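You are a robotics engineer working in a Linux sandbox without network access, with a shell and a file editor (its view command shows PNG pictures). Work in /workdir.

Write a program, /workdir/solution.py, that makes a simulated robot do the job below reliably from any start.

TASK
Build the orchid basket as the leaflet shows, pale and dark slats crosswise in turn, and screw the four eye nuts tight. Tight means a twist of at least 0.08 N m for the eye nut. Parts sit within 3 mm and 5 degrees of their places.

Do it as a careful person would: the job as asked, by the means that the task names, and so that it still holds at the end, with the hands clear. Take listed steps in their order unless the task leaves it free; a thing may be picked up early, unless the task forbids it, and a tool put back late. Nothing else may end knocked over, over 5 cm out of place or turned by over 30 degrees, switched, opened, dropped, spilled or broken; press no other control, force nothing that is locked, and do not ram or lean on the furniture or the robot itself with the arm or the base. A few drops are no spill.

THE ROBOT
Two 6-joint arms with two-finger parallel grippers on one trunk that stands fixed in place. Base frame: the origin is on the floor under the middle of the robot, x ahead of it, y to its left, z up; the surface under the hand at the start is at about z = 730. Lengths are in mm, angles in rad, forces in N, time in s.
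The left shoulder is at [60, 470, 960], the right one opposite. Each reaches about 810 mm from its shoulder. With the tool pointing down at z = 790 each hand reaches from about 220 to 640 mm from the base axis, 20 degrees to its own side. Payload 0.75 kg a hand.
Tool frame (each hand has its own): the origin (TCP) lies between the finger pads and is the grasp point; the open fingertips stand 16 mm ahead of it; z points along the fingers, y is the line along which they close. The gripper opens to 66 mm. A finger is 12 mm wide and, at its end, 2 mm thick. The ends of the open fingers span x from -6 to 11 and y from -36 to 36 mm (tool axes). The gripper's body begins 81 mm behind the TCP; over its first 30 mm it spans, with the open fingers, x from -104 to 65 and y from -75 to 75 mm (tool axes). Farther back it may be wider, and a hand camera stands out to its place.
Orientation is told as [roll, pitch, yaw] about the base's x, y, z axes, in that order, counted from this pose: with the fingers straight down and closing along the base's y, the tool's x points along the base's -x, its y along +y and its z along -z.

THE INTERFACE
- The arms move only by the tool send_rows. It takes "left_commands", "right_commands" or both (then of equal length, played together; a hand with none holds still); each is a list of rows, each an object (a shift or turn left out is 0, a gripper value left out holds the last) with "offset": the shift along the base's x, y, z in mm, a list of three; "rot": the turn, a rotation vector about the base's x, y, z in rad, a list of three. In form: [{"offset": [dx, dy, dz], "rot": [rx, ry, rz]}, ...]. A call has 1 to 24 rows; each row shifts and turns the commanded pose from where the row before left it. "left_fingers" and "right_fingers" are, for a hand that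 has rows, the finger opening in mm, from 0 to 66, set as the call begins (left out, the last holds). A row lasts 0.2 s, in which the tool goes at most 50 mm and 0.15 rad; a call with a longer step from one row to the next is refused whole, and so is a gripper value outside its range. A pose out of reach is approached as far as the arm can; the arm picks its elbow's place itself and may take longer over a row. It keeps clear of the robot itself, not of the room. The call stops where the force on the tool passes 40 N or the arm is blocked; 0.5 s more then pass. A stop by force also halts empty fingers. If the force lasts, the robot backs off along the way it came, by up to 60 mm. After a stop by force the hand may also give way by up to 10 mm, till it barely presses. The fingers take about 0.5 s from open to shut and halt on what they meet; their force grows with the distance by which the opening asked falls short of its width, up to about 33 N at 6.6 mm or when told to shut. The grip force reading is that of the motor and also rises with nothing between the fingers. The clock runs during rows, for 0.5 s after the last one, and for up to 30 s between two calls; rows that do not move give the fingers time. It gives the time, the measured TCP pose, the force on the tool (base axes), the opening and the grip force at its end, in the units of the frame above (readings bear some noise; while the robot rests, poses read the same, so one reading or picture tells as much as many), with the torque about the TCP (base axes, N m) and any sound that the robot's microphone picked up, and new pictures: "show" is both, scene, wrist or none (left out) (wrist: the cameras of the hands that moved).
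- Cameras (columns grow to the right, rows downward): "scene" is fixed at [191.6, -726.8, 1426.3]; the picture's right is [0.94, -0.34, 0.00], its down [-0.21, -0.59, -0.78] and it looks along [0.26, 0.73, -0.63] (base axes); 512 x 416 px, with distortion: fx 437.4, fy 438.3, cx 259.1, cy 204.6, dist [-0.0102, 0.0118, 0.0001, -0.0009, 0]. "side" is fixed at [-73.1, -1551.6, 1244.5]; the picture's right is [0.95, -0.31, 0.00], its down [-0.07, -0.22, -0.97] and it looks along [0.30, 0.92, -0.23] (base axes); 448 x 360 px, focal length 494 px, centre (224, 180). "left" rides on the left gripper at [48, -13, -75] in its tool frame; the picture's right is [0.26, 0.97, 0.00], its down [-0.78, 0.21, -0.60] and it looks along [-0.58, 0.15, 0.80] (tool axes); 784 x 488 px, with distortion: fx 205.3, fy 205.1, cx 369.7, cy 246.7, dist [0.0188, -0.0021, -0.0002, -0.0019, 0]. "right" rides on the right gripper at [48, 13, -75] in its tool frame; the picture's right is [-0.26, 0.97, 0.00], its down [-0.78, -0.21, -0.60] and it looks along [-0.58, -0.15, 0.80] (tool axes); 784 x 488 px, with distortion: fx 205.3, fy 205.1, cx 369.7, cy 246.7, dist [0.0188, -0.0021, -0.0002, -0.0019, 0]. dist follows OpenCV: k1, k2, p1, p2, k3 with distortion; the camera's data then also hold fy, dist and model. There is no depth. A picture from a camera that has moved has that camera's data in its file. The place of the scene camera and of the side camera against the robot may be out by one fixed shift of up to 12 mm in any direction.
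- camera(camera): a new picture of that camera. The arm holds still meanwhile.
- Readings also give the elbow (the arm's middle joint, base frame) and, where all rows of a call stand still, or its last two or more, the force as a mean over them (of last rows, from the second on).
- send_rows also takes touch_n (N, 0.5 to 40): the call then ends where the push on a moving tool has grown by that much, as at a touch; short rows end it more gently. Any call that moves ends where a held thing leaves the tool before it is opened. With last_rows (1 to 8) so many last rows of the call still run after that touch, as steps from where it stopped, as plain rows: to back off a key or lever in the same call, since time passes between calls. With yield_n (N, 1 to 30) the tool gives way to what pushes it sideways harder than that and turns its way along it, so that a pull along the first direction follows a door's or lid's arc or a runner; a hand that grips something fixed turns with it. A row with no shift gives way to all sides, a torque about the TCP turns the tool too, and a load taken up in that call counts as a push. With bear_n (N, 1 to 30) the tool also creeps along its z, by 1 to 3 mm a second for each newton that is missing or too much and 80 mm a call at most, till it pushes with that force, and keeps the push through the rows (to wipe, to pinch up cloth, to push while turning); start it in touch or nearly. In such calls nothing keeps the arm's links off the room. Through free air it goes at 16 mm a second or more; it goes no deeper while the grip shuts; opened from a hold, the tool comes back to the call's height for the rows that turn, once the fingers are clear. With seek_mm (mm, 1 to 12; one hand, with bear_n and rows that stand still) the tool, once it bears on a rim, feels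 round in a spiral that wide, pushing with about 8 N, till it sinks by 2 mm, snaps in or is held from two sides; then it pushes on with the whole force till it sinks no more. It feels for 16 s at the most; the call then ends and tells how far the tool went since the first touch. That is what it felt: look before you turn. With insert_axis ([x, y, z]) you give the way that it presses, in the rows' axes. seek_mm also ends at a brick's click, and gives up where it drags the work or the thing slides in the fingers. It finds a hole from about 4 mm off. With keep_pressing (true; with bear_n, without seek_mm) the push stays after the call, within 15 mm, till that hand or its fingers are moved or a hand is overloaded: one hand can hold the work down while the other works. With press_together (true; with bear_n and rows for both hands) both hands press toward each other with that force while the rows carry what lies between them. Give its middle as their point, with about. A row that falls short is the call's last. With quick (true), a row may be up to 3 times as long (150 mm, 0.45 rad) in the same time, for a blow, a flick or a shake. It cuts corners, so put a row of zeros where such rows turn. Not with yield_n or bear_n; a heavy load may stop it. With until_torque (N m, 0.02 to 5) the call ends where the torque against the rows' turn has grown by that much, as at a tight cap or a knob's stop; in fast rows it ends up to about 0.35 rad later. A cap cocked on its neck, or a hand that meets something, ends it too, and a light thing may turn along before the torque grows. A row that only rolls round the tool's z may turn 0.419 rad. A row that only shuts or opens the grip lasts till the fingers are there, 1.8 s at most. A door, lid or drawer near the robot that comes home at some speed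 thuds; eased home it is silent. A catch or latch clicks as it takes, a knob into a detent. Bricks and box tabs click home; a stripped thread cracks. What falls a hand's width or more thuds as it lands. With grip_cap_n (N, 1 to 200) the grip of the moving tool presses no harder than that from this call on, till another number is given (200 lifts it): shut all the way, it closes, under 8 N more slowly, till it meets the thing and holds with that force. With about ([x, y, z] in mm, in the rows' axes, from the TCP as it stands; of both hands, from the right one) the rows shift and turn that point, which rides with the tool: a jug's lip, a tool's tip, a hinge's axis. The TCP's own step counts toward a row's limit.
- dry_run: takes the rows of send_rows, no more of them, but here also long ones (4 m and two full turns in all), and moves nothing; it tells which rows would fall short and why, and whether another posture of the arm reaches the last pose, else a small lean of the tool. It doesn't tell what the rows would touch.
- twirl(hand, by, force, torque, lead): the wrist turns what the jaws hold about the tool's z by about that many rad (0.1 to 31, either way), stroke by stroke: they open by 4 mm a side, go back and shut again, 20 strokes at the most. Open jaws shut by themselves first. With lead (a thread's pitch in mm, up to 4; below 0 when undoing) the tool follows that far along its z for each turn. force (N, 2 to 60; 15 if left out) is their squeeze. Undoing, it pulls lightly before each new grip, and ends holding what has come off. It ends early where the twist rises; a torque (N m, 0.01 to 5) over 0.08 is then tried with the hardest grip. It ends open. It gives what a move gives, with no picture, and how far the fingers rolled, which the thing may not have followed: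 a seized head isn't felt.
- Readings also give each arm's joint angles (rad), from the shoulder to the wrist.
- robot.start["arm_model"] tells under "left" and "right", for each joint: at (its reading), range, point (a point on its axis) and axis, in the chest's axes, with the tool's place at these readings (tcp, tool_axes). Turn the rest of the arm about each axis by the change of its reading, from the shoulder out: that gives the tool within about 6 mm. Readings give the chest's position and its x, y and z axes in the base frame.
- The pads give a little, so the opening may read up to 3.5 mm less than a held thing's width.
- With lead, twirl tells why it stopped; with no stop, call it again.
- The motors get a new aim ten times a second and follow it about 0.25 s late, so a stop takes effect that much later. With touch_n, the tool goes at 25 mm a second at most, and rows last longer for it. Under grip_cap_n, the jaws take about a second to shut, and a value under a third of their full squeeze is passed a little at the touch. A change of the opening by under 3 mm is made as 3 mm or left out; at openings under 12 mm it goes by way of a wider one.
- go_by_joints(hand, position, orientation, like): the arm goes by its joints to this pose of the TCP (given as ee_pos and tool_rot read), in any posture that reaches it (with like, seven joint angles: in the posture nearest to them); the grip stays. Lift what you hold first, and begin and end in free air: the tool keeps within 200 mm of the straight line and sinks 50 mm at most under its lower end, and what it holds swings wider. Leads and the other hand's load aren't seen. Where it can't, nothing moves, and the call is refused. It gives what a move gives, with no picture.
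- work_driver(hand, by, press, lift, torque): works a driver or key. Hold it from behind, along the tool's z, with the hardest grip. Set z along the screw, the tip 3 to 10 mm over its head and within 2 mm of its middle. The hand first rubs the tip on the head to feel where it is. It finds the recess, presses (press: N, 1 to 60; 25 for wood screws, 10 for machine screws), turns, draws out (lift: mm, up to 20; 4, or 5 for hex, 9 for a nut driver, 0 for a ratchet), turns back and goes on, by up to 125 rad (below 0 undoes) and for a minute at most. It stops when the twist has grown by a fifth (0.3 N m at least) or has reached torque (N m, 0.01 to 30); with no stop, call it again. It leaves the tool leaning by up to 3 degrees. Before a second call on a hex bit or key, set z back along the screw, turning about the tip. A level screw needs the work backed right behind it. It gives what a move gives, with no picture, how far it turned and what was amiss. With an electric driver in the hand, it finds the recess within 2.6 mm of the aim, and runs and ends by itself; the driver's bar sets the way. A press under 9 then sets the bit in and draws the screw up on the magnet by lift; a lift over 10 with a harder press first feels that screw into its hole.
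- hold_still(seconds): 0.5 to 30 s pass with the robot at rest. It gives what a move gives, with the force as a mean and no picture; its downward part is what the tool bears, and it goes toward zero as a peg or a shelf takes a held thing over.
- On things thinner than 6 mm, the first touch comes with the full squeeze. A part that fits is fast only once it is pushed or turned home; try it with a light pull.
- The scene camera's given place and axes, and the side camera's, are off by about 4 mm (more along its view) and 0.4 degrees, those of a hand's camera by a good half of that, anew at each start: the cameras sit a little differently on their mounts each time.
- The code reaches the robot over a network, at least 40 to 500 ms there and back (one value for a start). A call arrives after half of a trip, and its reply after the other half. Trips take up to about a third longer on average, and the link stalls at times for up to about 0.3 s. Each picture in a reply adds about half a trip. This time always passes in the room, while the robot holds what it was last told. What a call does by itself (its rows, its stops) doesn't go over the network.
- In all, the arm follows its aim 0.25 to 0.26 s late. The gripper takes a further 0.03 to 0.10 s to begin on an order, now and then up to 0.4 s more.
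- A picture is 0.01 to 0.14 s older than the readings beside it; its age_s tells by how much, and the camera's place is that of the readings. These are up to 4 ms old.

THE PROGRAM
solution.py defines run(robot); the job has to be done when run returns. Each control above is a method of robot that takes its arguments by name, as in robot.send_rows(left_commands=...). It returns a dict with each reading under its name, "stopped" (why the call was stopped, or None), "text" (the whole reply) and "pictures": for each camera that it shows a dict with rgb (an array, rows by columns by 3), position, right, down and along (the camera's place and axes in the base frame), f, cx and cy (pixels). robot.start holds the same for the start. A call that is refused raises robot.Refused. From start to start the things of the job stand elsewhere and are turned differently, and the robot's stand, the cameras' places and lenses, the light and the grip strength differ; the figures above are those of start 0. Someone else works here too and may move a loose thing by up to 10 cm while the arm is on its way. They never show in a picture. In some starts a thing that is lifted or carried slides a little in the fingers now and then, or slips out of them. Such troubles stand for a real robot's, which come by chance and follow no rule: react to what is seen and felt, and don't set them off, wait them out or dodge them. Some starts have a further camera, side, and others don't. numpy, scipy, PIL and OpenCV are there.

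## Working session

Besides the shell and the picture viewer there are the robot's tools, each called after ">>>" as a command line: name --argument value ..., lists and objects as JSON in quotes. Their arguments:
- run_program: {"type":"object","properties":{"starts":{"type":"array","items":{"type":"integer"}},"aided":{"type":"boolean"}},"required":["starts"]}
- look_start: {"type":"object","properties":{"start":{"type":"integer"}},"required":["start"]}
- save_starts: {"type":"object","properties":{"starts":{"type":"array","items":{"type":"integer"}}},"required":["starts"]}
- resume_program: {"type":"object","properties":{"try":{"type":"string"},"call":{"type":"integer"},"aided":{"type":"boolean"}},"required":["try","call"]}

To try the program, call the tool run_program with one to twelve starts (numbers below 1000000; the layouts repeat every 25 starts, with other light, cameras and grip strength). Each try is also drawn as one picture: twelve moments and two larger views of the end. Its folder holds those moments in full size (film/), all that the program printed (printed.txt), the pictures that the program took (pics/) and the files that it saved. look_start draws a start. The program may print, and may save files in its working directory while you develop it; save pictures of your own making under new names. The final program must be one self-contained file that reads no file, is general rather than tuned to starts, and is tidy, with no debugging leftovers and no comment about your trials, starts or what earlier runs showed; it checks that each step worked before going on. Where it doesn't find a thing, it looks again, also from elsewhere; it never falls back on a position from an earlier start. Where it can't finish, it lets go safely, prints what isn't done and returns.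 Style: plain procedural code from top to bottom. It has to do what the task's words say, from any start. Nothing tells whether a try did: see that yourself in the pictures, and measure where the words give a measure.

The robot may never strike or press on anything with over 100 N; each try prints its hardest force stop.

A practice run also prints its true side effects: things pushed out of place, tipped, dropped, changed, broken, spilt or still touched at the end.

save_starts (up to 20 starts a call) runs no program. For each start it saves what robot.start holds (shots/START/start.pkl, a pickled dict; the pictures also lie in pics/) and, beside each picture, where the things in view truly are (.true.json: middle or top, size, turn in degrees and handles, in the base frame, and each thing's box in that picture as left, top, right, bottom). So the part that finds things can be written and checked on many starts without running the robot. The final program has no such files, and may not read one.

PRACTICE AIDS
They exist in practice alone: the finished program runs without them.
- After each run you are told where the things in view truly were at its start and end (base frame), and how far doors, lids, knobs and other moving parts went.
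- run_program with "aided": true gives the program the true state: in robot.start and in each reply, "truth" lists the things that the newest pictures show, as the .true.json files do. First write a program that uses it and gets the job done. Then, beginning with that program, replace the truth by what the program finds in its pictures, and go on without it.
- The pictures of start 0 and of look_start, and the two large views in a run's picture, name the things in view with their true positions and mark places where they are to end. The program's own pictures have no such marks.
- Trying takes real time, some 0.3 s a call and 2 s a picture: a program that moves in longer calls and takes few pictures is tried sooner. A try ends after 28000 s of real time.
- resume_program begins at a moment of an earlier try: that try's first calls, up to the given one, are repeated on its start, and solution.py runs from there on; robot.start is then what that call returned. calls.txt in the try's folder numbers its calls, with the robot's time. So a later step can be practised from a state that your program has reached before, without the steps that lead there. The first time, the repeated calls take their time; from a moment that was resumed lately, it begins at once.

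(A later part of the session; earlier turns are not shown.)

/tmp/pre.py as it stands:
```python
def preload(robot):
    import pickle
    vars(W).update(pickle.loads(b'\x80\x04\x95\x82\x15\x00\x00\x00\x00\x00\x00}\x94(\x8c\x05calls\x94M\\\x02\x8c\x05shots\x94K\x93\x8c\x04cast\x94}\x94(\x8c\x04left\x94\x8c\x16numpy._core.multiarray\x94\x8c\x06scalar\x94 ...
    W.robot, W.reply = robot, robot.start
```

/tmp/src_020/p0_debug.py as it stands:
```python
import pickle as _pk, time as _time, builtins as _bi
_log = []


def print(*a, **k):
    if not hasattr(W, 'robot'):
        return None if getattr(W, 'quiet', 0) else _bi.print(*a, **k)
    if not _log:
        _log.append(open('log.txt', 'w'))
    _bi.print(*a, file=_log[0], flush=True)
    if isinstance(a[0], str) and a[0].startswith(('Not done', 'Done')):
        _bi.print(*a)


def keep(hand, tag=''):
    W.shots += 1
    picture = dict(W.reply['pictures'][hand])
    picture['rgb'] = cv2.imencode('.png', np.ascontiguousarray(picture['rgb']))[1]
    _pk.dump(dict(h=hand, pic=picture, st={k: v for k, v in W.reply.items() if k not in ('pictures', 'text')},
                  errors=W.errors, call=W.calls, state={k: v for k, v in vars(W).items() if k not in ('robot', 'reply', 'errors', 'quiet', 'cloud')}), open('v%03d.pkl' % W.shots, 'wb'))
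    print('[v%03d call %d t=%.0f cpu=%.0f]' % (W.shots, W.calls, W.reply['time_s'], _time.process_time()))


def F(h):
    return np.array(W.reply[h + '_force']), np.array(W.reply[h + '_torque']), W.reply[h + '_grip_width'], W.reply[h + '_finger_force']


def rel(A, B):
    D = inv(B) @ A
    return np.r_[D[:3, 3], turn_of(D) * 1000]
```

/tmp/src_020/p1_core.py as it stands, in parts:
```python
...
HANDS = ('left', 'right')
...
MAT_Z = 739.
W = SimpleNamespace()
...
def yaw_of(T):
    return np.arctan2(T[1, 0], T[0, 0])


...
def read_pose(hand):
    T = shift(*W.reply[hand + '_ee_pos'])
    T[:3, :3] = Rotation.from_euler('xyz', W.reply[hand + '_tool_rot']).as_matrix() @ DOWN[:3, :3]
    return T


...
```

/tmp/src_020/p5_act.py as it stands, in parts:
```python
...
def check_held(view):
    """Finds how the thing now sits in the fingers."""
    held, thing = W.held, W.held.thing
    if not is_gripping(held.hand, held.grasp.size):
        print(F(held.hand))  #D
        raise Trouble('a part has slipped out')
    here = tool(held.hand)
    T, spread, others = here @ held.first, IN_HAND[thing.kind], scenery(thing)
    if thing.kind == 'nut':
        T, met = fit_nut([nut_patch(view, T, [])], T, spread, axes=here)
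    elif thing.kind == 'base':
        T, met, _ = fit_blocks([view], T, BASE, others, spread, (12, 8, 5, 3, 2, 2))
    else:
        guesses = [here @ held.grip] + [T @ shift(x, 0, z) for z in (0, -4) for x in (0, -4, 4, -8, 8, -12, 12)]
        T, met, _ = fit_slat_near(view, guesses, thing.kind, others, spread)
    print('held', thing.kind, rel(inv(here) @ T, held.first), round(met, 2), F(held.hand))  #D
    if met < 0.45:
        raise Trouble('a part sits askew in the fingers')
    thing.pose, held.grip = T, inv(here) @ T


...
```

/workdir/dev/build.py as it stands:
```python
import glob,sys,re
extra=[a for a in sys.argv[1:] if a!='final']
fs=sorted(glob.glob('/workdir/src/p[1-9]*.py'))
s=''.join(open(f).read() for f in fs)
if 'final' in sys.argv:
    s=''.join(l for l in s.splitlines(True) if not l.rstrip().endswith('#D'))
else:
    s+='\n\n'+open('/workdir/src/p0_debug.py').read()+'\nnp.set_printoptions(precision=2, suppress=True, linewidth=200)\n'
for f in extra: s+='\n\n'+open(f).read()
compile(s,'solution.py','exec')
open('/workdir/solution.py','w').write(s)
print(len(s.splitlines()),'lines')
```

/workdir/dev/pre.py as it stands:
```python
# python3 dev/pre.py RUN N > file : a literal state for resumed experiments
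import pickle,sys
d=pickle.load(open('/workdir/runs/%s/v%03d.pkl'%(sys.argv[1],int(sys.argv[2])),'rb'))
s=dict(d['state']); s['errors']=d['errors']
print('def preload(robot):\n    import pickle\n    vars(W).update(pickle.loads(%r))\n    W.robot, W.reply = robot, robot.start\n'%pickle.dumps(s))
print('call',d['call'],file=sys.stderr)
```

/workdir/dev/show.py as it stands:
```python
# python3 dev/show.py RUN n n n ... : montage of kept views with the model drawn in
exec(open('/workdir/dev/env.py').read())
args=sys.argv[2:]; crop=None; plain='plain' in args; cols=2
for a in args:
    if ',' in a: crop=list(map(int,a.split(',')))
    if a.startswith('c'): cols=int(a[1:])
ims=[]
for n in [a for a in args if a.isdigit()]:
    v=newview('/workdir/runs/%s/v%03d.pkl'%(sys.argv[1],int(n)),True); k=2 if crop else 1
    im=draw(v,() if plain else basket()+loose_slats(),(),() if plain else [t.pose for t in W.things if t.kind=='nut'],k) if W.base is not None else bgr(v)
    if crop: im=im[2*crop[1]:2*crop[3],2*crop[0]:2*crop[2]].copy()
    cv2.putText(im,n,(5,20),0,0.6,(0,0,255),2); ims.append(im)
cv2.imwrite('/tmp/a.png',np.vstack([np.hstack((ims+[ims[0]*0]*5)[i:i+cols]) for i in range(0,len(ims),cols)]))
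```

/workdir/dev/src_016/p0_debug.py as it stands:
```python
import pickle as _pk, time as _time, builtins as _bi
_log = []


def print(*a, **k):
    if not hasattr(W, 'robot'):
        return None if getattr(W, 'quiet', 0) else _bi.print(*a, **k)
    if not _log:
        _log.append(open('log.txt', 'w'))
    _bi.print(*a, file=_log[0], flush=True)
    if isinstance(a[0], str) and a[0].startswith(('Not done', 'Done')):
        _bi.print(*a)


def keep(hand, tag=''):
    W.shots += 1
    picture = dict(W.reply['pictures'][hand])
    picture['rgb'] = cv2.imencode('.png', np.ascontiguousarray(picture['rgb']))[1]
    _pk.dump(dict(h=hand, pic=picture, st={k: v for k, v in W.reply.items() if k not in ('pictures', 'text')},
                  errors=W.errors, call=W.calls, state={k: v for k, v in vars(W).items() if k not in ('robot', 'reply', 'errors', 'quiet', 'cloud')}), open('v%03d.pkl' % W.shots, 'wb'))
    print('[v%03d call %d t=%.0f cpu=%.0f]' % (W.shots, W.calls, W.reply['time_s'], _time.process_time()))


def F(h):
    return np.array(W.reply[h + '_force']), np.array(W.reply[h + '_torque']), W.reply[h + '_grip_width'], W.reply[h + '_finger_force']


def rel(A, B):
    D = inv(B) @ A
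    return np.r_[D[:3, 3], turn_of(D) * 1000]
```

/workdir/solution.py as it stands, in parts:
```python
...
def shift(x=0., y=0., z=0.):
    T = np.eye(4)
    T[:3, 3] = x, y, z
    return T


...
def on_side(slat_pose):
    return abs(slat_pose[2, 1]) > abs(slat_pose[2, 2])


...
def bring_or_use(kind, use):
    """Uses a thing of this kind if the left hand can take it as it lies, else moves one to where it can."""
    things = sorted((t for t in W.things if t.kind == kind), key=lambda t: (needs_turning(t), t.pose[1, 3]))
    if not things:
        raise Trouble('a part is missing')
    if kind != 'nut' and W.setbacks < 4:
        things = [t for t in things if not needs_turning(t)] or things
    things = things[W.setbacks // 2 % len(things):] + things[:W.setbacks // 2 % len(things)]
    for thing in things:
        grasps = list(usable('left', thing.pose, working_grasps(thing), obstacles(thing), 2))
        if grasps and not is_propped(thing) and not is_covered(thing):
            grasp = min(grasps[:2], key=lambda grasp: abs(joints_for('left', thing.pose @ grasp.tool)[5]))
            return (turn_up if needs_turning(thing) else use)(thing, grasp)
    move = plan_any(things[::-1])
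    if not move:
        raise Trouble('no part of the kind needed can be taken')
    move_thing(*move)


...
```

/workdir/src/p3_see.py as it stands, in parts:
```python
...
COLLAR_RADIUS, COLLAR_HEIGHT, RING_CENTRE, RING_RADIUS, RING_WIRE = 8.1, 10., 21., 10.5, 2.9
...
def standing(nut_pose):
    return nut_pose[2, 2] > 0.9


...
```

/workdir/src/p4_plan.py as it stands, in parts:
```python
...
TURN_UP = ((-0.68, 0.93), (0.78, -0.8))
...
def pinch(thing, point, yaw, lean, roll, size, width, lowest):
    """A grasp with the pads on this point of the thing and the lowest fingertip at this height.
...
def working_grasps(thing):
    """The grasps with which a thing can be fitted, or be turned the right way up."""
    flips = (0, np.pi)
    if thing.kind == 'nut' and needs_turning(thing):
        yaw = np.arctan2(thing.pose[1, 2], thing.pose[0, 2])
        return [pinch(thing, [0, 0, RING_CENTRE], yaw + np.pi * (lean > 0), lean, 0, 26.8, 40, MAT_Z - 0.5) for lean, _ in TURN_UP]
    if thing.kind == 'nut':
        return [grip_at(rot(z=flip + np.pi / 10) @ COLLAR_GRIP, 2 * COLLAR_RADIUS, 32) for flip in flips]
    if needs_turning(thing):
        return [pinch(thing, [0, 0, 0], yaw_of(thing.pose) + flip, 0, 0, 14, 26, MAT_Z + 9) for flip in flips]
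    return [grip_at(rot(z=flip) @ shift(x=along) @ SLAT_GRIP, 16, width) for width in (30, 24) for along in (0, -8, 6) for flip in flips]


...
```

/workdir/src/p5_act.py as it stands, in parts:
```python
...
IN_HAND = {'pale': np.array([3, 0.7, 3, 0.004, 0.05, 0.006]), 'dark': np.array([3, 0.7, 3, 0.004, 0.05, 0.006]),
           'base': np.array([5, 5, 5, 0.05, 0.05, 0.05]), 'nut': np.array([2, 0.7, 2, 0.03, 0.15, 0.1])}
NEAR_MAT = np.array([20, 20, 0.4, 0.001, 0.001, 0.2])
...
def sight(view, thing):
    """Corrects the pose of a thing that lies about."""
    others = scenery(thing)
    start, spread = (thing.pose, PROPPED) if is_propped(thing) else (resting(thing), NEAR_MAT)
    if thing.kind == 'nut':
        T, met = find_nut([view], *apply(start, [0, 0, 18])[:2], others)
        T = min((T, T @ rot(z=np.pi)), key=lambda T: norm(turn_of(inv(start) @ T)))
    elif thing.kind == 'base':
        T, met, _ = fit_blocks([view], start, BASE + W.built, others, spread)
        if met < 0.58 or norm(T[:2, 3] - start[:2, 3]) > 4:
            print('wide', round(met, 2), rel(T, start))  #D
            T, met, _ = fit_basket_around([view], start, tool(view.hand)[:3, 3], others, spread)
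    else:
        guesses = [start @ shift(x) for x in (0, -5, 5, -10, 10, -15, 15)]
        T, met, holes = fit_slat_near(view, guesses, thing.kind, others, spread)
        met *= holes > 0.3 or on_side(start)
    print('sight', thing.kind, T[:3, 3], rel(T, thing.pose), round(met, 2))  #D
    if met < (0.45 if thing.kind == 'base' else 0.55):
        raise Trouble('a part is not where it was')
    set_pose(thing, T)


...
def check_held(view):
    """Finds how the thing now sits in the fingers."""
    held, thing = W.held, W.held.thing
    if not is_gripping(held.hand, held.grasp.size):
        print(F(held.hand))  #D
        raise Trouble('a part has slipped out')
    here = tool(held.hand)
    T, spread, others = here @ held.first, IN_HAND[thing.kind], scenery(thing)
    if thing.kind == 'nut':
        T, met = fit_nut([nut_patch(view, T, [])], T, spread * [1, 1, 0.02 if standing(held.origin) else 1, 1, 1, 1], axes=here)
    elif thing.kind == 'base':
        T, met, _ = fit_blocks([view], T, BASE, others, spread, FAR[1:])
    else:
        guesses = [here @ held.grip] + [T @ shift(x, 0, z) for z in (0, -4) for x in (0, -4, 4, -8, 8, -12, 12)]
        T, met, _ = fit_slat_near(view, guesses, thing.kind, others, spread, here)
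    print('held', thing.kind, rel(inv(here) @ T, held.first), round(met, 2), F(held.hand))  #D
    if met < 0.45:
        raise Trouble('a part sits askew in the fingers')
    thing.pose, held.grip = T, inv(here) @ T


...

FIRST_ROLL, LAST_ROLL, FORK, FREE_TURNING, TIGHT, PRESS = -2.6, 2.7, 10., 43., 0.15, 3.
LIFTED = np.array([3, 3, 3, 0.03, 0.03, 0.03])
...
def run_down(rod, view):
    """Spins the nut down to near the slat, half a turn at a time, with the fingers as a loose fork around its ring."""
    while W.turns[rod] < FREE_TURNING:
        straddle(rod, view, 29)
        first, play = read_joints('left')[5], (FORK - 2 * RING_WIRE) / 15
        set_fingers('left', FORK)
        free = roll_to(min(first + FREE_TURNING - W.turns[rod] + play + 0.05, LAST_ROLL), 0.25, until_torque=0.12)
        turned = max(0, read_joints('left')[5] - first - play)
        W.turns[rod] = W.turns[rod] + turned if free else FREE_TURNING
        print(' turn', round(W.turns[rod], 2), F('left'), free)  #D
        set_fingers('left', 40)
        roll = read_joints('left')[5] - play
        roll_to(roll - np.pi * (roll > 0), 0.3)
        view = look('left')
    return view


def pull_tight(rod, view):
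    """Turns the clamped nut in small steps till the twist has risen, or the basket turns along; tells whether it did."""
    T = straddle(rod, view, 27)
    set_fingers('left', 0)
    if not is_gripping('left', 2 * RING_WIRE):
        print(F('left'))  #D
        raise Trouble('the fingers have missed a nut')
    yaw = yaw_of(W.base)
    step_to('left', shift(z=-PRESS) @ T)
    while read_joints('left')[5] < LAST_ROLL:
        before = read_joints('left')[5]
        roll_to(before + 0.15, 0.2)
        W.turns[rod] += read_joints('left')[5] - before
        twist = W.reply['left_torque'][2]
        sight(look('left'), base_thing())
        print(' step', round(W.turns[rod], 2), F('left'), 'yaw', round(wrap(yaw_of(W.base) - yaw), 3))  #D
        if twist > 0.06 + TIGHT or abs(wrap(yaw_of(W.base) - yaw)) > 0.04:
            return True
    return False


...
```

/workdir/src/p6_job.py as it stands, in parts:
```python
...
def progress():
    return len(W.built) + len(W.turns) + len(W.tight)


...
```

```bash
cd /workdir; python3 - <<'E'
p='src/p5_act.py'; s=open(p).read()
s=s.replace("spread * [1, 1, 0.02 if standing(held.origin) else 1, 1, 1, 1], axes=here","spread, axes=here")
s=s.replace("'nut': np.array([2, 0.7, 2, 0.03, 0.15, 0.1])}","'nut': np.array([2, 0.7, 0.04, 0.03, 0.15, 0.1])}")
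s=s.replace("= -2.6, 2.7, 10., 43., 0.15, 3.","= -2.6, 2.7, 10., 44.5, 0.24, 4.")
s=s.replace("""    yaw = yaw_of(W.base)
    step_to""","""    yaw, twists = yaw_of(W.base), [0]
    step_to""")
s=s.replace("""        twist = W.reply['left_torque'][2]
""","""        twists.append(W.reply['left_torque'][2])
""")
s=s.replace("if twist > 0.06 + TIGHT or","if np.mean(twists[-2:]) > TIGHT or")
s=s.replace("while W.turns[rod] < FREE_TURNING:","while W.turns[rod] < FREE_TURNING - 0.3:")
s=s.replace("first + FREE_TURNING - W.turns[rod] + play + 0.05, LAST_ROLL","first + FREE_TURNING - W.turns[rod] + play, LAST_ROLL")
open(p,'w').write(s)
p='src/p4_plan.py'; s=open(p).read()
s=s.replace("""        return [pinch(thing, [0, 0, RING_CENTRE], yaw + np.pi * (lean > 0), lean, 0, 26.8, 40, MAT_Z - 0.5) for lean, _ in TURN_UP]""",
"""        return [pinch(thing, [0, 0, RING_CENTRE], yaw + turn + np.pi * (lean > 0), lean, 0, 26.8, 40, MAT_Z - 0.5)
                for turn in (0, -0.1, 0.1) for lean, _ in TURN_UP]""")
open(p,'w').write(s)
E
cat > dev/cont.py <<'E'
class Enough(Exception): pass
_next_step, _run = next_step, run
def begin(robot):
    preload(robot)
    W.setbacks, W.goal = 0, progress() + MORE
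    W.command = {hand: read_pose(hand) for hand in HANDS}
def next_step():
    if progress() >= W.goal: raise Enough()
    _next_step()
def run(robot):
    try: _run(robot)
    except Enough: print('Done enough')
E
grep -n -B3 -A12 "v062" runs/020_start41/log.txt | cut -c1-160 | head -50
python3 dev/pre.py 020_start41 62 > /tmp/pre.py; echo "MORE=3" >> /tmp/pre.py; python3 dev/build.py /tmp/pre.py dev/cont.py
```

```text
258-  go left [490. 400. 930.] [-0.21  0.18  1.79  0.13  0.91 -0.47] [-0.14  0.29 -4.62]
259-[v061 call 150 t=461 cpu=42]
260-  go left [330. 420. 960.] [-0.19 -0.22  2.15  0.01  1.19 -0.18] [-0.32 -0.25  0.93]
261:[v062 call 151 t=464 cpu=42]
262-  go left [270. 440. 980.] [-0.15 -0.46  2.28  0.01  1.29 -0.14] [-0.67  0.39  0.71]
263-basket [np.float64(0.95), np.float64(0.38), np.float64(0.46), np.float64(0.53)]
264-seated [  0.03   0.03 -12.95   0.03   0.34 -13.22] 0.15
265-pale [514.58 451.51 746.09] 0.5 0.87
266-pale [301.78 396.54 745.79] 45.7 0.95
267-pale [514.3  495.31 746.06] 0.4 0.8
268-pale [302.38  -3.96 746.23] 178.0 0.56
269-pale [ 518.16 -101.61  746.  ] 0.2 0.79
270-pale [ 518.09 -145.46  746.19] 0.1 0.87
271-pale [513.93 539.06 745.97] 0.6 0.69
272-pale [ 345.06 -245.68  745.83] 67.8 0.82
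273-pale [ 518.27 -187.99  746.84] 1.0 0.6
1847 lines
call 151
```

>>> resume_program --try "020_start41" --call 151

```text
start 41: the program ran to its end; ended at 684 s after 89 calls; force stops 0; side effects: none; picture: runs/025_start41/film.png
truly, at the start (base frame, mm): basket base middle [490.0, 130.0, 798.0], turned -90.0 degrees; pale slat middle [411.0, 286.0, 746.0], turned 0.0 degrees; pale slat middle [520.0, -103.0, 746.0], turned 0.0 degrees; pale slat middle [520.0, 451.0, 746.0], turned 0.0 degrees; pale slat middle [357.0, 130.0, 746.0], turned -90.0 degrees; dark slat middle [520.0, -15.0, 746.0], turned 0.0 degrees; dark slat middle [520.0, 407.0, 746.0], turned 0.0 degrees; pale slat middle [346.0, -247.0, 746.0], turned 67.0 degrees; pale slat middle [520.0, 495.0, 746.0], turned 0.0 degrees; dark slat middle [313.0, 130.0, 746.0], turned -90.0 degrees; dark slat middle [520.0, 363.0, 746.0], turned 0.0 degrees; pale slat middle [520.0, -191.0, 746.0], turned 0.0 degrees; pale slat middle [520.0, 539.0, 746.0], turned 0.0 degrees; dark slat middle [520.0, 319.0, 746.0], turned 0.0 degrees; dark slat middle [520.0, -279.0, 746.0], turned 0.0 degrees; pale slat middle [520.0, -147.0, 746.0], turned 0.0 degrees
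truly, at the end (base frame, mm): basket base middle [367.0, 207.0, 798.0], turned -89.0 degrees; pale slat middle [366.0, 231.0, 760.0], turned 1.0 degrees; pale slat middle [520.0, -103.0, 746.0], turned 0.0 degrees; pale slat middle [367.0, 183.0, 760.0], turned 1.0 degrees; pale slat middle [304.0, -3.0, 747.0], turned 178.0 degrees; dark slat middle [520.0, -15.0, 746.0], turned 0.0 degrees; dark slat middle [520.0, 407.0, 746.0], turned 0.0 degrees; pale slat middle [346.0, -247.0, 746.0], turned 67.0 degrees; pale slat middle [366.0, 279.0, 760.0], turned 1.0 degrees; dark slat middle [307.0, 457.0, 746.0], turned -134.0 degrees; dark slat middle [520.0, 363.0, 746.0], turned 0.0 degrees; pale slat middle [520.0, -191.0, 746.0], turned 0.0 degrees; pale slat middle [520.0, 539.0, 746.0], turned 0.0 degrees; dark slat middle [520.0, 319.0, 746.0], turned 0.0 degrees; dark slat middle [520.0, -279.0, 746.0], turned 0.0 degrees; pale slat middle [520.0, -147.0, 746.0], turned 0.0 degrees
Done enough
```

```bash
cd /workdir; grep -vE "^\[v|  go " runs/025_start41/log.txt | cut -c1-170
```

```text
basket [364.85 207.06 739.07] [0. 0. 1.] 0.941304347826087
seated [ -0.48  -0.55   4.15  -1.54  -0.26 -13.23] 0.1
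pale [514.45 451.45 746.1 ] 0.01 [-0.  0.  1.] [1.79]
pale [514.19 495.32 746.03] 0.01 [-0.  0.  1.] [1.74]
pale [302.02 396.49 745.82] 0.8 [0. 0. 1.] [1.94]
pale [302.49  -3.64 747.03] 3.11 [-0.  1.  0.] [1.2  1.04]
pale [513.75 538.96 745.96] 0.01 [-0.  0.  1.] [1.69]
pale [ 517.86 -101.8   746.16] 0.0 [-0. -0.  1.] [1.64]
pale [ 518.02 -145.63  746.31] 0.0 [-0. -0.  1.] [1.81]
pale [ 345.13 -245.67  745.92] 1.18 [ 0. -0.  1.] [1.75]
pale [ 518.22 -189.73  746.5 ] -0.0 [-0. -0.  1.] [1.53 1.46]
pale [ 518.52 -233.38  746.98] 0.0 [ 0. -0.  1.] [1.5  1.48]
dark [515.25 363.47 746.09] 0.01 [-0.  0.  1.] [1.69]
dark [515.57 319.4  746.19] 0.01 [ 0. -0.  1.] [1.66]
dark [514.78 407.11 746.16] 0.01 [-0. -0.  1.] [1.76]
dark [302.37 455.97 745.9 ] 0.8 [-0. -0.  1.] [1.66]
dark [517.73 -14.03 745.86] 0.0 [-0.  0.  1.] [1.82]
dark [ 517.96 -277.    748.24] -0.0 [-0.  0.  1.] [1.41 1.42]
nut [308.02 -95.34 748.67] [-0.96 -0.17 -0.24] 0.86 0.38540846
nut [331.19 -34.44 749.16] [-0.84 -0.5  -0.23] 0.86 0.40307072
nut [356.21 358.33 748.31] [ 0.14  0.96 -0.23] 0.64 0.39297375
nut [377.89 405.94 748.04] [ 0.65  0.72 -0.23] 0.69 0.4063035
== pick left pale [302.02 396.49 746.  ] lean 0.0 [-27.   0.  11.]
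  fits [1. 1.]
sight pale [301.29 397.32 745.55] [ 0.09  1.11 -0.45 -0.07  0.04 -0.9 ] 1.0
  settle [-0.66  0.42 -1.85] [ 4.14  8.2  -0.72 -9.55 -1.93 11.51]
  fits [1. 1.]
sight pale [301.08 397.39 745.65] [-0.1   0.2   0.1   0.04 -0.21 -0.28] 1.0
closed [-0.78 -1.93 -1.88] [  1.13   2.04   2.96 -10.09   3.83  -2.01] (array([ 3.6, -1.1,  7.6]), array([0.  , 0.16, 0.01]), 15.0, 21.8)
== slat 0
  fits [0.86 1.  ]
held pale [ 1.1   0.04  0.8   2.79 -8.59 -3.91] 0.86 (array([ 1.9, -0.8,  5.3]), array([0.11, 0.21, 0.01]), 15.0, 22.3)
sight base [364.76 207.7  738.28] [-0.64 -0.08 -0.72  0.22  0.07 -0.  ] 0.92
strange 8
  settle [-0.28 -0.08 -1.06 -0.28  0.32 -1.69] [-0.03  5.16 -3.11 -0.99  3.14 -2.06]
  settle [-0.4   0.29 -2.   -0.41  1.   -2.16] [-0.68  5.39  0.53  2.66 -2.98 -7.72]
  settle [-0.13  0.24 -0.09 -0.12 -0.79 -0.29] [ 0.23  0.77 -0.55 -1.52  0.73  8.48]
  settle [-0.36 -0.34  0.29 -0.37 -0.07  0.41] [-1.58 -1.37  0.96  1.07 -0.13 -4.33]
lag -0.646227014247529 [ 1.2 -1.8  3.8]
  fits [0.89 0.97]
held pale [  1.13  -0.23   0.87   3.31 -13.35  -2.29] 0.89 (array([ 1.1, -1.5,  6.2]), array([0.19, 0.36, 0.03]), 15.0, 21.9)
sight base [363.74 207.64 738.37] [ 0.05 -1.02  0.09 -0.95 -0.73  4.04] 0.71
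gaps [0.03 0.29 0.03 0.27] [-8.51 -7.82]
seated [0.17 0.04 0.13 0.17 0.24 0.54] 1.0
== pick left pale [514.45 451.45 746.  ] lean 0.0 [-27.   0.  11.]
  fits [1. 1.]
sight pale [514.44 451.62 745.69] [-0.01  0.17 -0.31 -0.25  0.14 -1.84] 1.0
  settle [ 0.44 -0.15  1.42] [-0.14 -2.99 -0.62 -0.51  1.79  0.6 ]
  fits [1. 1.]
sight pale [514.74 451.77 745.63] [ 0.31  0.15 -0.06  0.29 -0.58  0.16] 1.0
closed [0.13 0.32 1.14] [ 0.35 -0.61 -0.44  0.29 -0.23  0.11] (array([-3.1,  1. ,  3.1]), array([-0.04, -0.31,  0.  ]), 15.0, 22.0)
== slat 1
  fits [0.95 1.  ]
held pale [  0.06   0.21   1.4    1.34 -14.95   5.36] 0.95 (array([ 2.3, -0.6,  3.8]), array([0.13, 0.19, 0.  ]), 15.0, 21.9)
sight base [363.78 207.97 738.39] [-0.33  0.05  0.02  1.46  0.86 -0.04] 0.89
  settle [ 0.69 -0.8   0.86  0.68 -0.47  0.88] [ 0.65 -0.48 -3.11 -1.64  2.11 -0.53]
  settle [ 0.14 -0.46  1.24  0.13 -0.1   0.84] [ 0.64 -0.78 -3.69 -2.52  6.51 -0.11]
  settle [ 0.63  0.33 -0.22  0.64 -0.6   0.08] [ 2.64 -1.61  3.8  -3.88 -7.9  12.01]
  settle [-0.13 -0.14 -0.32 -0.15  0.81  0.05] [ -2.27   0.4    0.27   6.01   0.06 -13.18]
  settle [-0.41  0.41 -0.42 -0.4  -0.52 -0.39] [ 0.14 -0.59  3.18 -1.73 -4.06  7.89]
  settle [ 0.25 -0.55  0.14  0.25 -0.63 -0.26] [ 0.85  1.98 -3.71 -3.65  3.06  3.94]
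lag 0.11131423098163395 [ 2.  -1.5  3.7]
  fits [0.91 0.97]
held pale [  0.52   0.3    1.12   2.06 -18.53   5.52] 0.91 (array([ 0.9, -0.5,  4.3]), array([0.16, 0.05, 0.08]), 15.0, 21.8)
sight base [363.23 208.36 737.82] [-0.4  -0.54 -0.57  0.58  0.18  0.4 ] 0.72
gaps [ 0.42 -0.49  0.42 -0.56] [-7.94 -7.73]
seated [ 0.09 -0.71  0.19  0.09 -0.76  0.75] 1.0
== pick left pale [514.19 495.32 746.  ] lean 0.0 [-27.   0.  11.]
  fits [1. 1.]
sight pale [514.11 495.59 745.89] [-0.09  0.27 -0.11 -0.32  0.02 -1.4 ] 1.0
  settle [ 0.74 -0.14  0.67] [-0.24  1.43 -5.71 -0.55  6.69 -1.53]
  fits [1. 1.]
sight pale [514.19 495.67 745.71] [ 0.09  0.08 -0.18  0.45 -0.61 -0.26] 1.0
closed [0.55 0.21 0.88] [-0.25 -0.6   0.84 -0.5   1.02  0.52] (array([7.2, 0.8, 8.9]), array([-0.04,  0.42,  0.01]), 15.0, 21.7)
== slat 2
  fits [0.88 0.94]
held pale [  0.51   0.26   1.54   2.87 -16.62   6.75] 0.88 (array([ 9.1, -4.6, -2. ]), array([ 0.14,  0.13, -0.05]), 15.0, 22.2)
sight base [363.08 207.75 739.15] [ 0.6  -0.16  1.33 -1.21  0.59 -0.59] 0.87
  settle [-0.06 -0.18 -0.65 -0.06 -0.47 -1.52] [-0.54  6.49 -4.87 -0.37  5.47  1.63]
  settle [ 0.2  -0.13 -0.7   0.2  -0.09 -1.12] [ 1.19  3.76 -1.62 -2.1   0.2   2.12]
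lag -1.29688593292542 [ 1.7 -0.4  4.3]
  fits [0.9  0.94]
held pale [  0.17   0.24   1.22   4.79 -16.64   6.89] 0.9 (array([ 2.6, -0.3,  4.3]), array([ 0.13,  0.17, -0.01]), 15.0, 21.7)
sight base [362.94 207.73 738.94] [ 0.02 -0.13 -0.21  0.02 -0.17  0.64] 0.85
gaps [-0.41 -0.18 -0.42 -0.15] [-10.23 -11.33]
lowered 25.0 [-0.42 -0.38  1.87 -3.88  1.58 -2.4 ] (array([ 2.1, -1.7,  4.6]), array([ 0.17,  0.18, -0.07]), 15.0, 22.1)
seated [ 0.45 -0.7   1.52  0.44 -0.76 -0.36] 0.86
Done enough
```

```bash
cd /workdir; sed -i 's/MORE=3/MORE=1/' /tmp/pre.py; python3 dev/build.py /tmp/pre.py dev/cont.py; sed -i 's/things = \[t for t in things if not needs_turning(t)\] or things/things = [t for t in things if needs_turning(t)] or things/' solution.py
```

```text
1847 lines
```

>>> resume_program --try "020_start41" --call 151

```text
start 41: the program ran to its end; ended at 671 s after 73 calls; force stops 0; side effects: none; picture: runs/026_start41/film.png
truly, at the start (base frame, mm): basket base middle [490.0, 130.0, 798.0], turned -90.0 degrees; pale slat middle [411.0, 286.0, 746.0], turned 0.0 degrees; pale slat middle [520.0, -103.0, 746.0], turned 0.0 degrees; pale slat middle [520.0, 451.0, 746.0], turned 0.0 degrees; pale slat middle [357.0, 130.0, 746.0], turned -90.0 degrees; dark slat middle [520.0, -15.0, 746.0], turned 0.0 degrees; dark slat middle [520.0, 407.0, 746.0], turned 0.0 degrees; pale slat middle [346.0, -247.0, 746.0], turned 67.0 degrees; pale slat middle [520.0, 495.0, 746.0], turned 0.0 degrees; dark slat middle [313.0, 130.0, 746.0], turned -90.0 degrees; dark slat middle [520.0, 363.0, 746.0], turned 0.0 degrees; pale slat middle [520.0, -191.0, 746.0], turned 0.0 degrees; pale slat middle [520.0, 539.0, 746.0], turned 0.0 degrees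; dark slat middle [520.0, 319.0, 746.0], turned 0.0 degrees; dark slat middle [520.0, -279.0, 746.0], turned 0.0 degrees; pale slat middle [520.0, -147.0, 746.0], turned 0.0 degrees
truly, at the end (base frame, mm): basket base middle [366.0, 208.0, 798.0], turned -90.0 degrees; pale slat middle [307.0, 398.0, 746.0], turned 45.0 degrees; pale slat middle [520.0, -103.0, 746.0], turned 0.0 degrees; pale slat middle [520.0, 451.0, 746.0], turned 0.0 degrees; pale slat middle [365.0, 232.0, 760.0], turned 0.0 degrees; dark slat middle [520.0, -15.0, 746.0], turned 0.0 degrees; dark slat middle [520.0, 407.0, 746.0], turned 0.0 degrees; pale slat middle [346.0, -247.0, 746.0], turned 67.0 degrees; pale slat middle [520.0, 495.0, 746.0], turned 0.0 degrees; dark slat middle [307.0, 457.0, 746.0], turned -134.0 degrees; dark slat middle [520.0, 363.0, 746.0], turned 0.0 degrees; pale slat middle [520.0, -191.0, 746.0], turned 0.0 degrees; pale slat middle [520.0, 539.0, 746.0], turned 0.0 degrees; dark slat middle [520.0, 319.0, 746.0], turned 0.0 degrees; dark slat middle [520.0, -279.0, 746.0], turned 0.0 degrees; pale slat middle [520.0, -147.0, 746.0], turned 0.0 degrees
Done enough
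```

```bash
cd /workdir; grep -vE "  go |^pale|^dark|^nut|fits" runs/026_start41/log.txt | sed -n '14,200p' | cut -c1-170
```

```text
[v076 call 173 t=546 cpu=1]
basket [364.84 207.01 739.04] [ 0. -0.  1.] 0.9379760609357998
seated [ -1.05  -0.94   3.04  -1.78   0.08 -11.39] 0.09
== pick left pale [301.82  -3.47 747.  ] lean 0 [-3. 17.  0.]
[v077 call 176 t=572 cpu=18]
sight pale [287.46  -3.21 746.56] [14.36 -0.44 -0.22 -0.44 -2.34 -0.04] 0.88
strange 12
  settle [ 0.82 -0.59  0.43] [ 2.9   0.67 -2.93 -5.88  0.01  7.21]
  settle [-0.25 -0.05 -0.36] [-1.7   2.1  -2.79  3.62  3.23 -1.91]
[v078 call 181 t=578 cpu=18]
sight pale [290.91  -3.08 746.38] [-3.44 -0.18  0.25 -0.03  0.44 -0.05] 0.89
  settle [-0.51  0.02  0.11] [-2.87  0.53 -1.46  5.91  3.35 -3.65]
[v079 call 184 t=581 cpu=18]
sight pale [277.32  -2.42 746.36] [13.61 -0.02  0.18 -0.02  0.01  0.03] 0.88
strange 112
  settle [-0.57 -0.07  0.72] [-3.76 -1.94  1.1   7.9   0.91 -3.81]
[v080 call 187 t=584 cpu=19]
closed [-1.3  -0.81 -0.91] [ 1.4   0.41  1.3  -6.29 -2.36  1.27] (array([0.4, 1. , 7.2]), array([ 0.28, -0.01,  0.  ]), 13.0, 21.7)
== put [568.65 170.55 746.  ] 0.01
[v081 call 196 t=620 cpu=19]
held pale [  8.04  -3.19   1.36  -0.6    1.48 -20.13] 0.89 (array([-10.8,   2.5,   4.8]), array([-0.01,  0.14, -0.21]), 13.0, 22.1)
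  settle [-1.46 -0.15 -1.36] [-1.94  0.5   0.36  8.33  0.62 -0.15]
down [ -4.85  -0.12   0.23   7.85 -13.55  -2.84] (array([-13.4,   3.9,   9.3]), array([-0.07,  0.08, -0.23]), 13.0, 22.0)
[v082 call 202 t=631 cpu=19]
sight pale [558.62 173.84 745.43] [-10.01   3.37  -0.57  -0.22   0.08  -9.5 ] 1.0
== pick left pale [558.62 173.84 745.43] lean 0.0 [-27.   0.  11.]
[v083 call 204 t=642 cpu=19]
sight pale [537.9  173.87 745.57] [-20.71  -0.01   0.14   0.43   0.03   0.96] 1.0
  settle [ 0.12 -0.15  0.51] [-1.52 -1.08  0.29  4.2  -0.37 -6.2 ]
[v084 call 207 t=644 cpu=20]
sight pale [537.99 173.92 745.53] [ 0.09  0.05 -0.04  0.02 -0.63 -0.35] 1.0
closed [-0.64 -0.03 -0.  ] [ 1.22  0.03  1.   -1.76 -2.59 -3.71] (array([ 3.5, -1.4,  6.7]), array([ 0.12,  0.2 , -0.03]), 15.0, 21.6)
== slat 0
[v085 call 211 t=653 cpu=20]
held pale [  0.11   0.03   0.64   3.28 -15.77   1.34] 0.88 (array([ 6.2, -4. , -2.1]), array([ 0.16,  0.14, -0.07]), 15.0, 22.3)
sight base [362.49 208.2  738.28] [-1.22 -2.34 -0.72  0.16  0.01 -5.94] 0.88
strange 20
  settle [-0.87  1.   -1.64 -0.87  0.78 -2.28] [-0.05  5.08  0.06  1.19  1.39  0.56]
  settle [-1.69  0.52 -2.01 -1.69  0.33 -2.33] [-4.88  5.48  0.79  7.37  0.68 -9.27]
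  settle [ 0.83  0.73 -0.3   0.83  0.38 -0.22] [ 3.58  0.33  0.85 -2.   -2.95  7.53]
  settle [-0.19  0.1  -0.09 -0.19  0.04 -0.29] [ 0.39  0.47  0.   -1.41  0.54  1.84]
lag -0.035792149607573265 [ 2.  -1.2  3. ]
[v086 call 222 t=665 cpu=20]
held pale [  0.17  -0.09   1.03   2.95 -17.14   2.87] 0.93 (array([ 2.5, -1.8,  5.2]), array([ 0.18,  0.1 , -0.05]), 15.0, 22.4)
sight base [362.34 208.23 738.35] [-0.02 -0.15  0.07 -0.61 -0.57 -0.43] 0.67
gaps [-0.68  0.04 -0.68  0.31] [-7.58 -7.75]
[v087 call 224 t=670 cpu=20]
seated [-0.62  0.48 -0.03 -0.62  0.46  0.33] 1.0
Done enough
```

```bash
cd /workdir; python3 dev/show.py 026_start41 77 80 81 82
```

```text
(no output)
```

View /tmp/a.png

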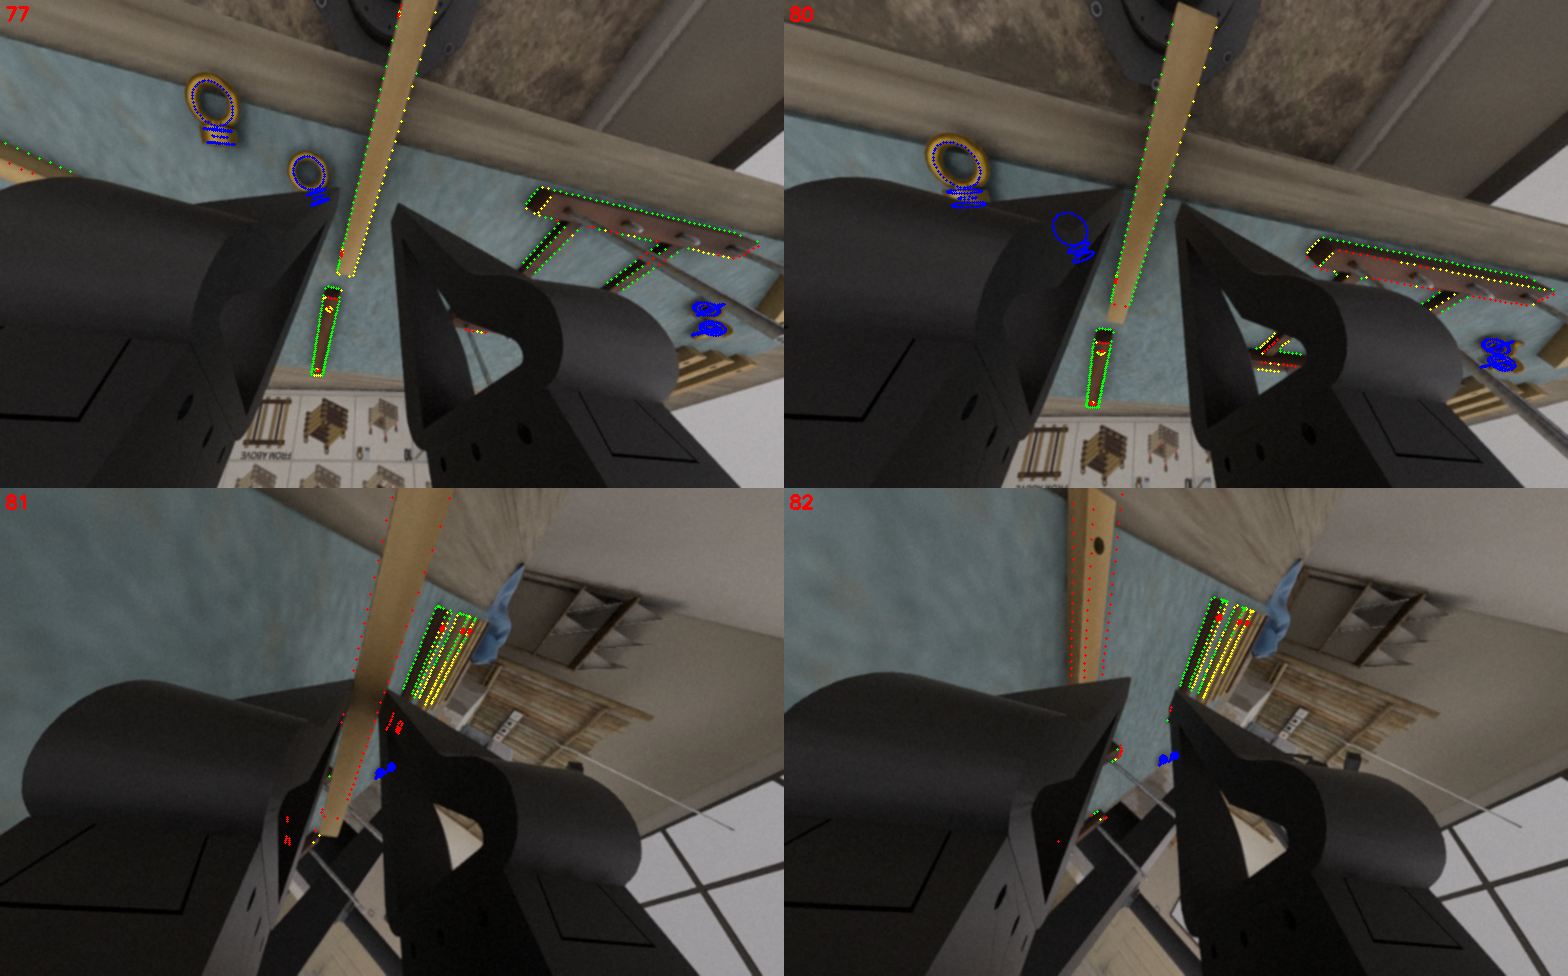

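```bash
cd /workdir; python3 - <<'E'
p='src/p5_act.py'; s=open(p).read()
s=s.replace("""        guesses = [start @ shift(x) for x in (0, -5, 5, -10, 10, -15, 15)]
""","""        guesses = [start @ shift(x) for x in (0, -5, 5, -10, 10, -15, 15) if not (x and on_side(start))]
""")
s=s.replace("""for z in (0, -4) for x in (0, -4, 4, -8, 8, -12, 12)]""","""for z in (0, -4) for x in (0, -4, 4, -8, 8, -12, 12) if not on_side(held.origin)]""")
open(p,'w').write(s)
p='src/p4_plan.py'; s=open(p).read()
s=s.replace("""        return [pinch(thing, [0, 0, 0], yaw_of(thing.pose) + flip, 0, 0, 14, 26, MAT_Z + 9) for flip in flips]""",
"""        return [pinch(thing, [-24 * np.cos(flip), 0, 0], yaw_of(thing.pose) + flip, 0, 0, 14, 26, MAT_Z + 9) for flip in flips]""")
open(p,'w').write(s)
E
python3 dev/pre.py 020_start47 60 > /tmp/pre.py; echo "MORE=1" >> /tmp/pre.py; python3 dev/build.py /tmp/pre.py dev/cont.py; sed -i 's/things = \[t for t in things if not needs_turning(t)\] or things/things = [t for t in things if needs_turning(t)] or things/' solution.py
```

```text
1847 lines
call 180
```

>>> resume_program --try "020_start47" --call 180

```text
start 47: the program ran to its end; ended at 906 s after 150 calls; force stops 0; side effects: none; picture: runs/027_start47/film.png
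truly, at the start (base frame, mm): basket base middle [540.0, 80.0, 798.0], turned -90.0 degrees; pale slat middle [570.0, 225.0, 746.0], turned 0.0 degrees; pale slat middle [570.0, -153.0, 746.0], turned 0.0 degrees; pale slat middle [570.0, 401.0, 746.0], turned 0.0 degrees; pale slat middle [407.0, 80.0, 746.0], turned -90.0 degrees; dark slat middle [462.0, -60.0, 746.0], turned 10.0 degrees; dark slat middle [570.0, 357.0, 746.0], turned 0.0 degrees; pale slat middle [570.0, -109.0, 746.0], turned 0.0 degrees; pale slat middle [570.0, 445.0, 746.0], turned 0.0 degrees; dark slat middle [363.0, 80.0, 746.0], turned -90.0 degrees; dark slat middle [570.0, 313.0, 746.0], turned 0.0 degrees; pale slat middle [570.0, -241.0, 746.0], turned 0.0 degrees; pale slat middle [570.0, 489.0, 746.0], turned 0.0 degrees; dark slat middle [570.0, 269.0, 746.0], turned 0.0 degrees; dark slat middle [570.0, -329.0, 746.0], turned 0.0 degrees; pale slat middle [570.0, -197.0, 746.0], turned 0.0 degrees
truly, at the end (base frame, mm): basket base middle [412.0, 278.0, 798.0], turned -88.0 degrees; pale slat middle [393.0, 453.0, 746.0], turned 45.0 degrees; pale slat middle [570.0, -153.0, 746.0], turned 0.0 degrees; pale slat middle [586.0, 406.0, 747.0], turned -2.0 degrees; pale slat middle [412.0, 302.0, 760.0], turned 2.0 degrees; dark slat middle [462.0, -60.0, 746.0], turned 10.0 degrees; dark slat middle [612.0, 358.0, 746.0], turned 0.0 degrees; pale slat middle [570.0, -109.0, 746.0], turned 0.0 degrees; pale slat middle [413.0, 254.0, 760.0], turned 2.0 degrees; dark slat middle [363.0, 80.0, 746.0], turned -90.0 degrees; dark slat middle [615.0, 313.0, 746.0], turned 0.0 degrees; pale slat middle [570.0, -241.0, 746.0], turned 0.0 degrees; pale slat middle [570.0, 489.0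, 746.0], turned 0.0 degrees; dark slat middle [614.0, 269.0, 746.0], turned 0.0 degrees; dark slat middle [570.0, -329.0, 746.0], turned 0.0 degrees; pale slat middle [570.0, -197.0, 746.0], turned 0.0 degrees
Done enough
```

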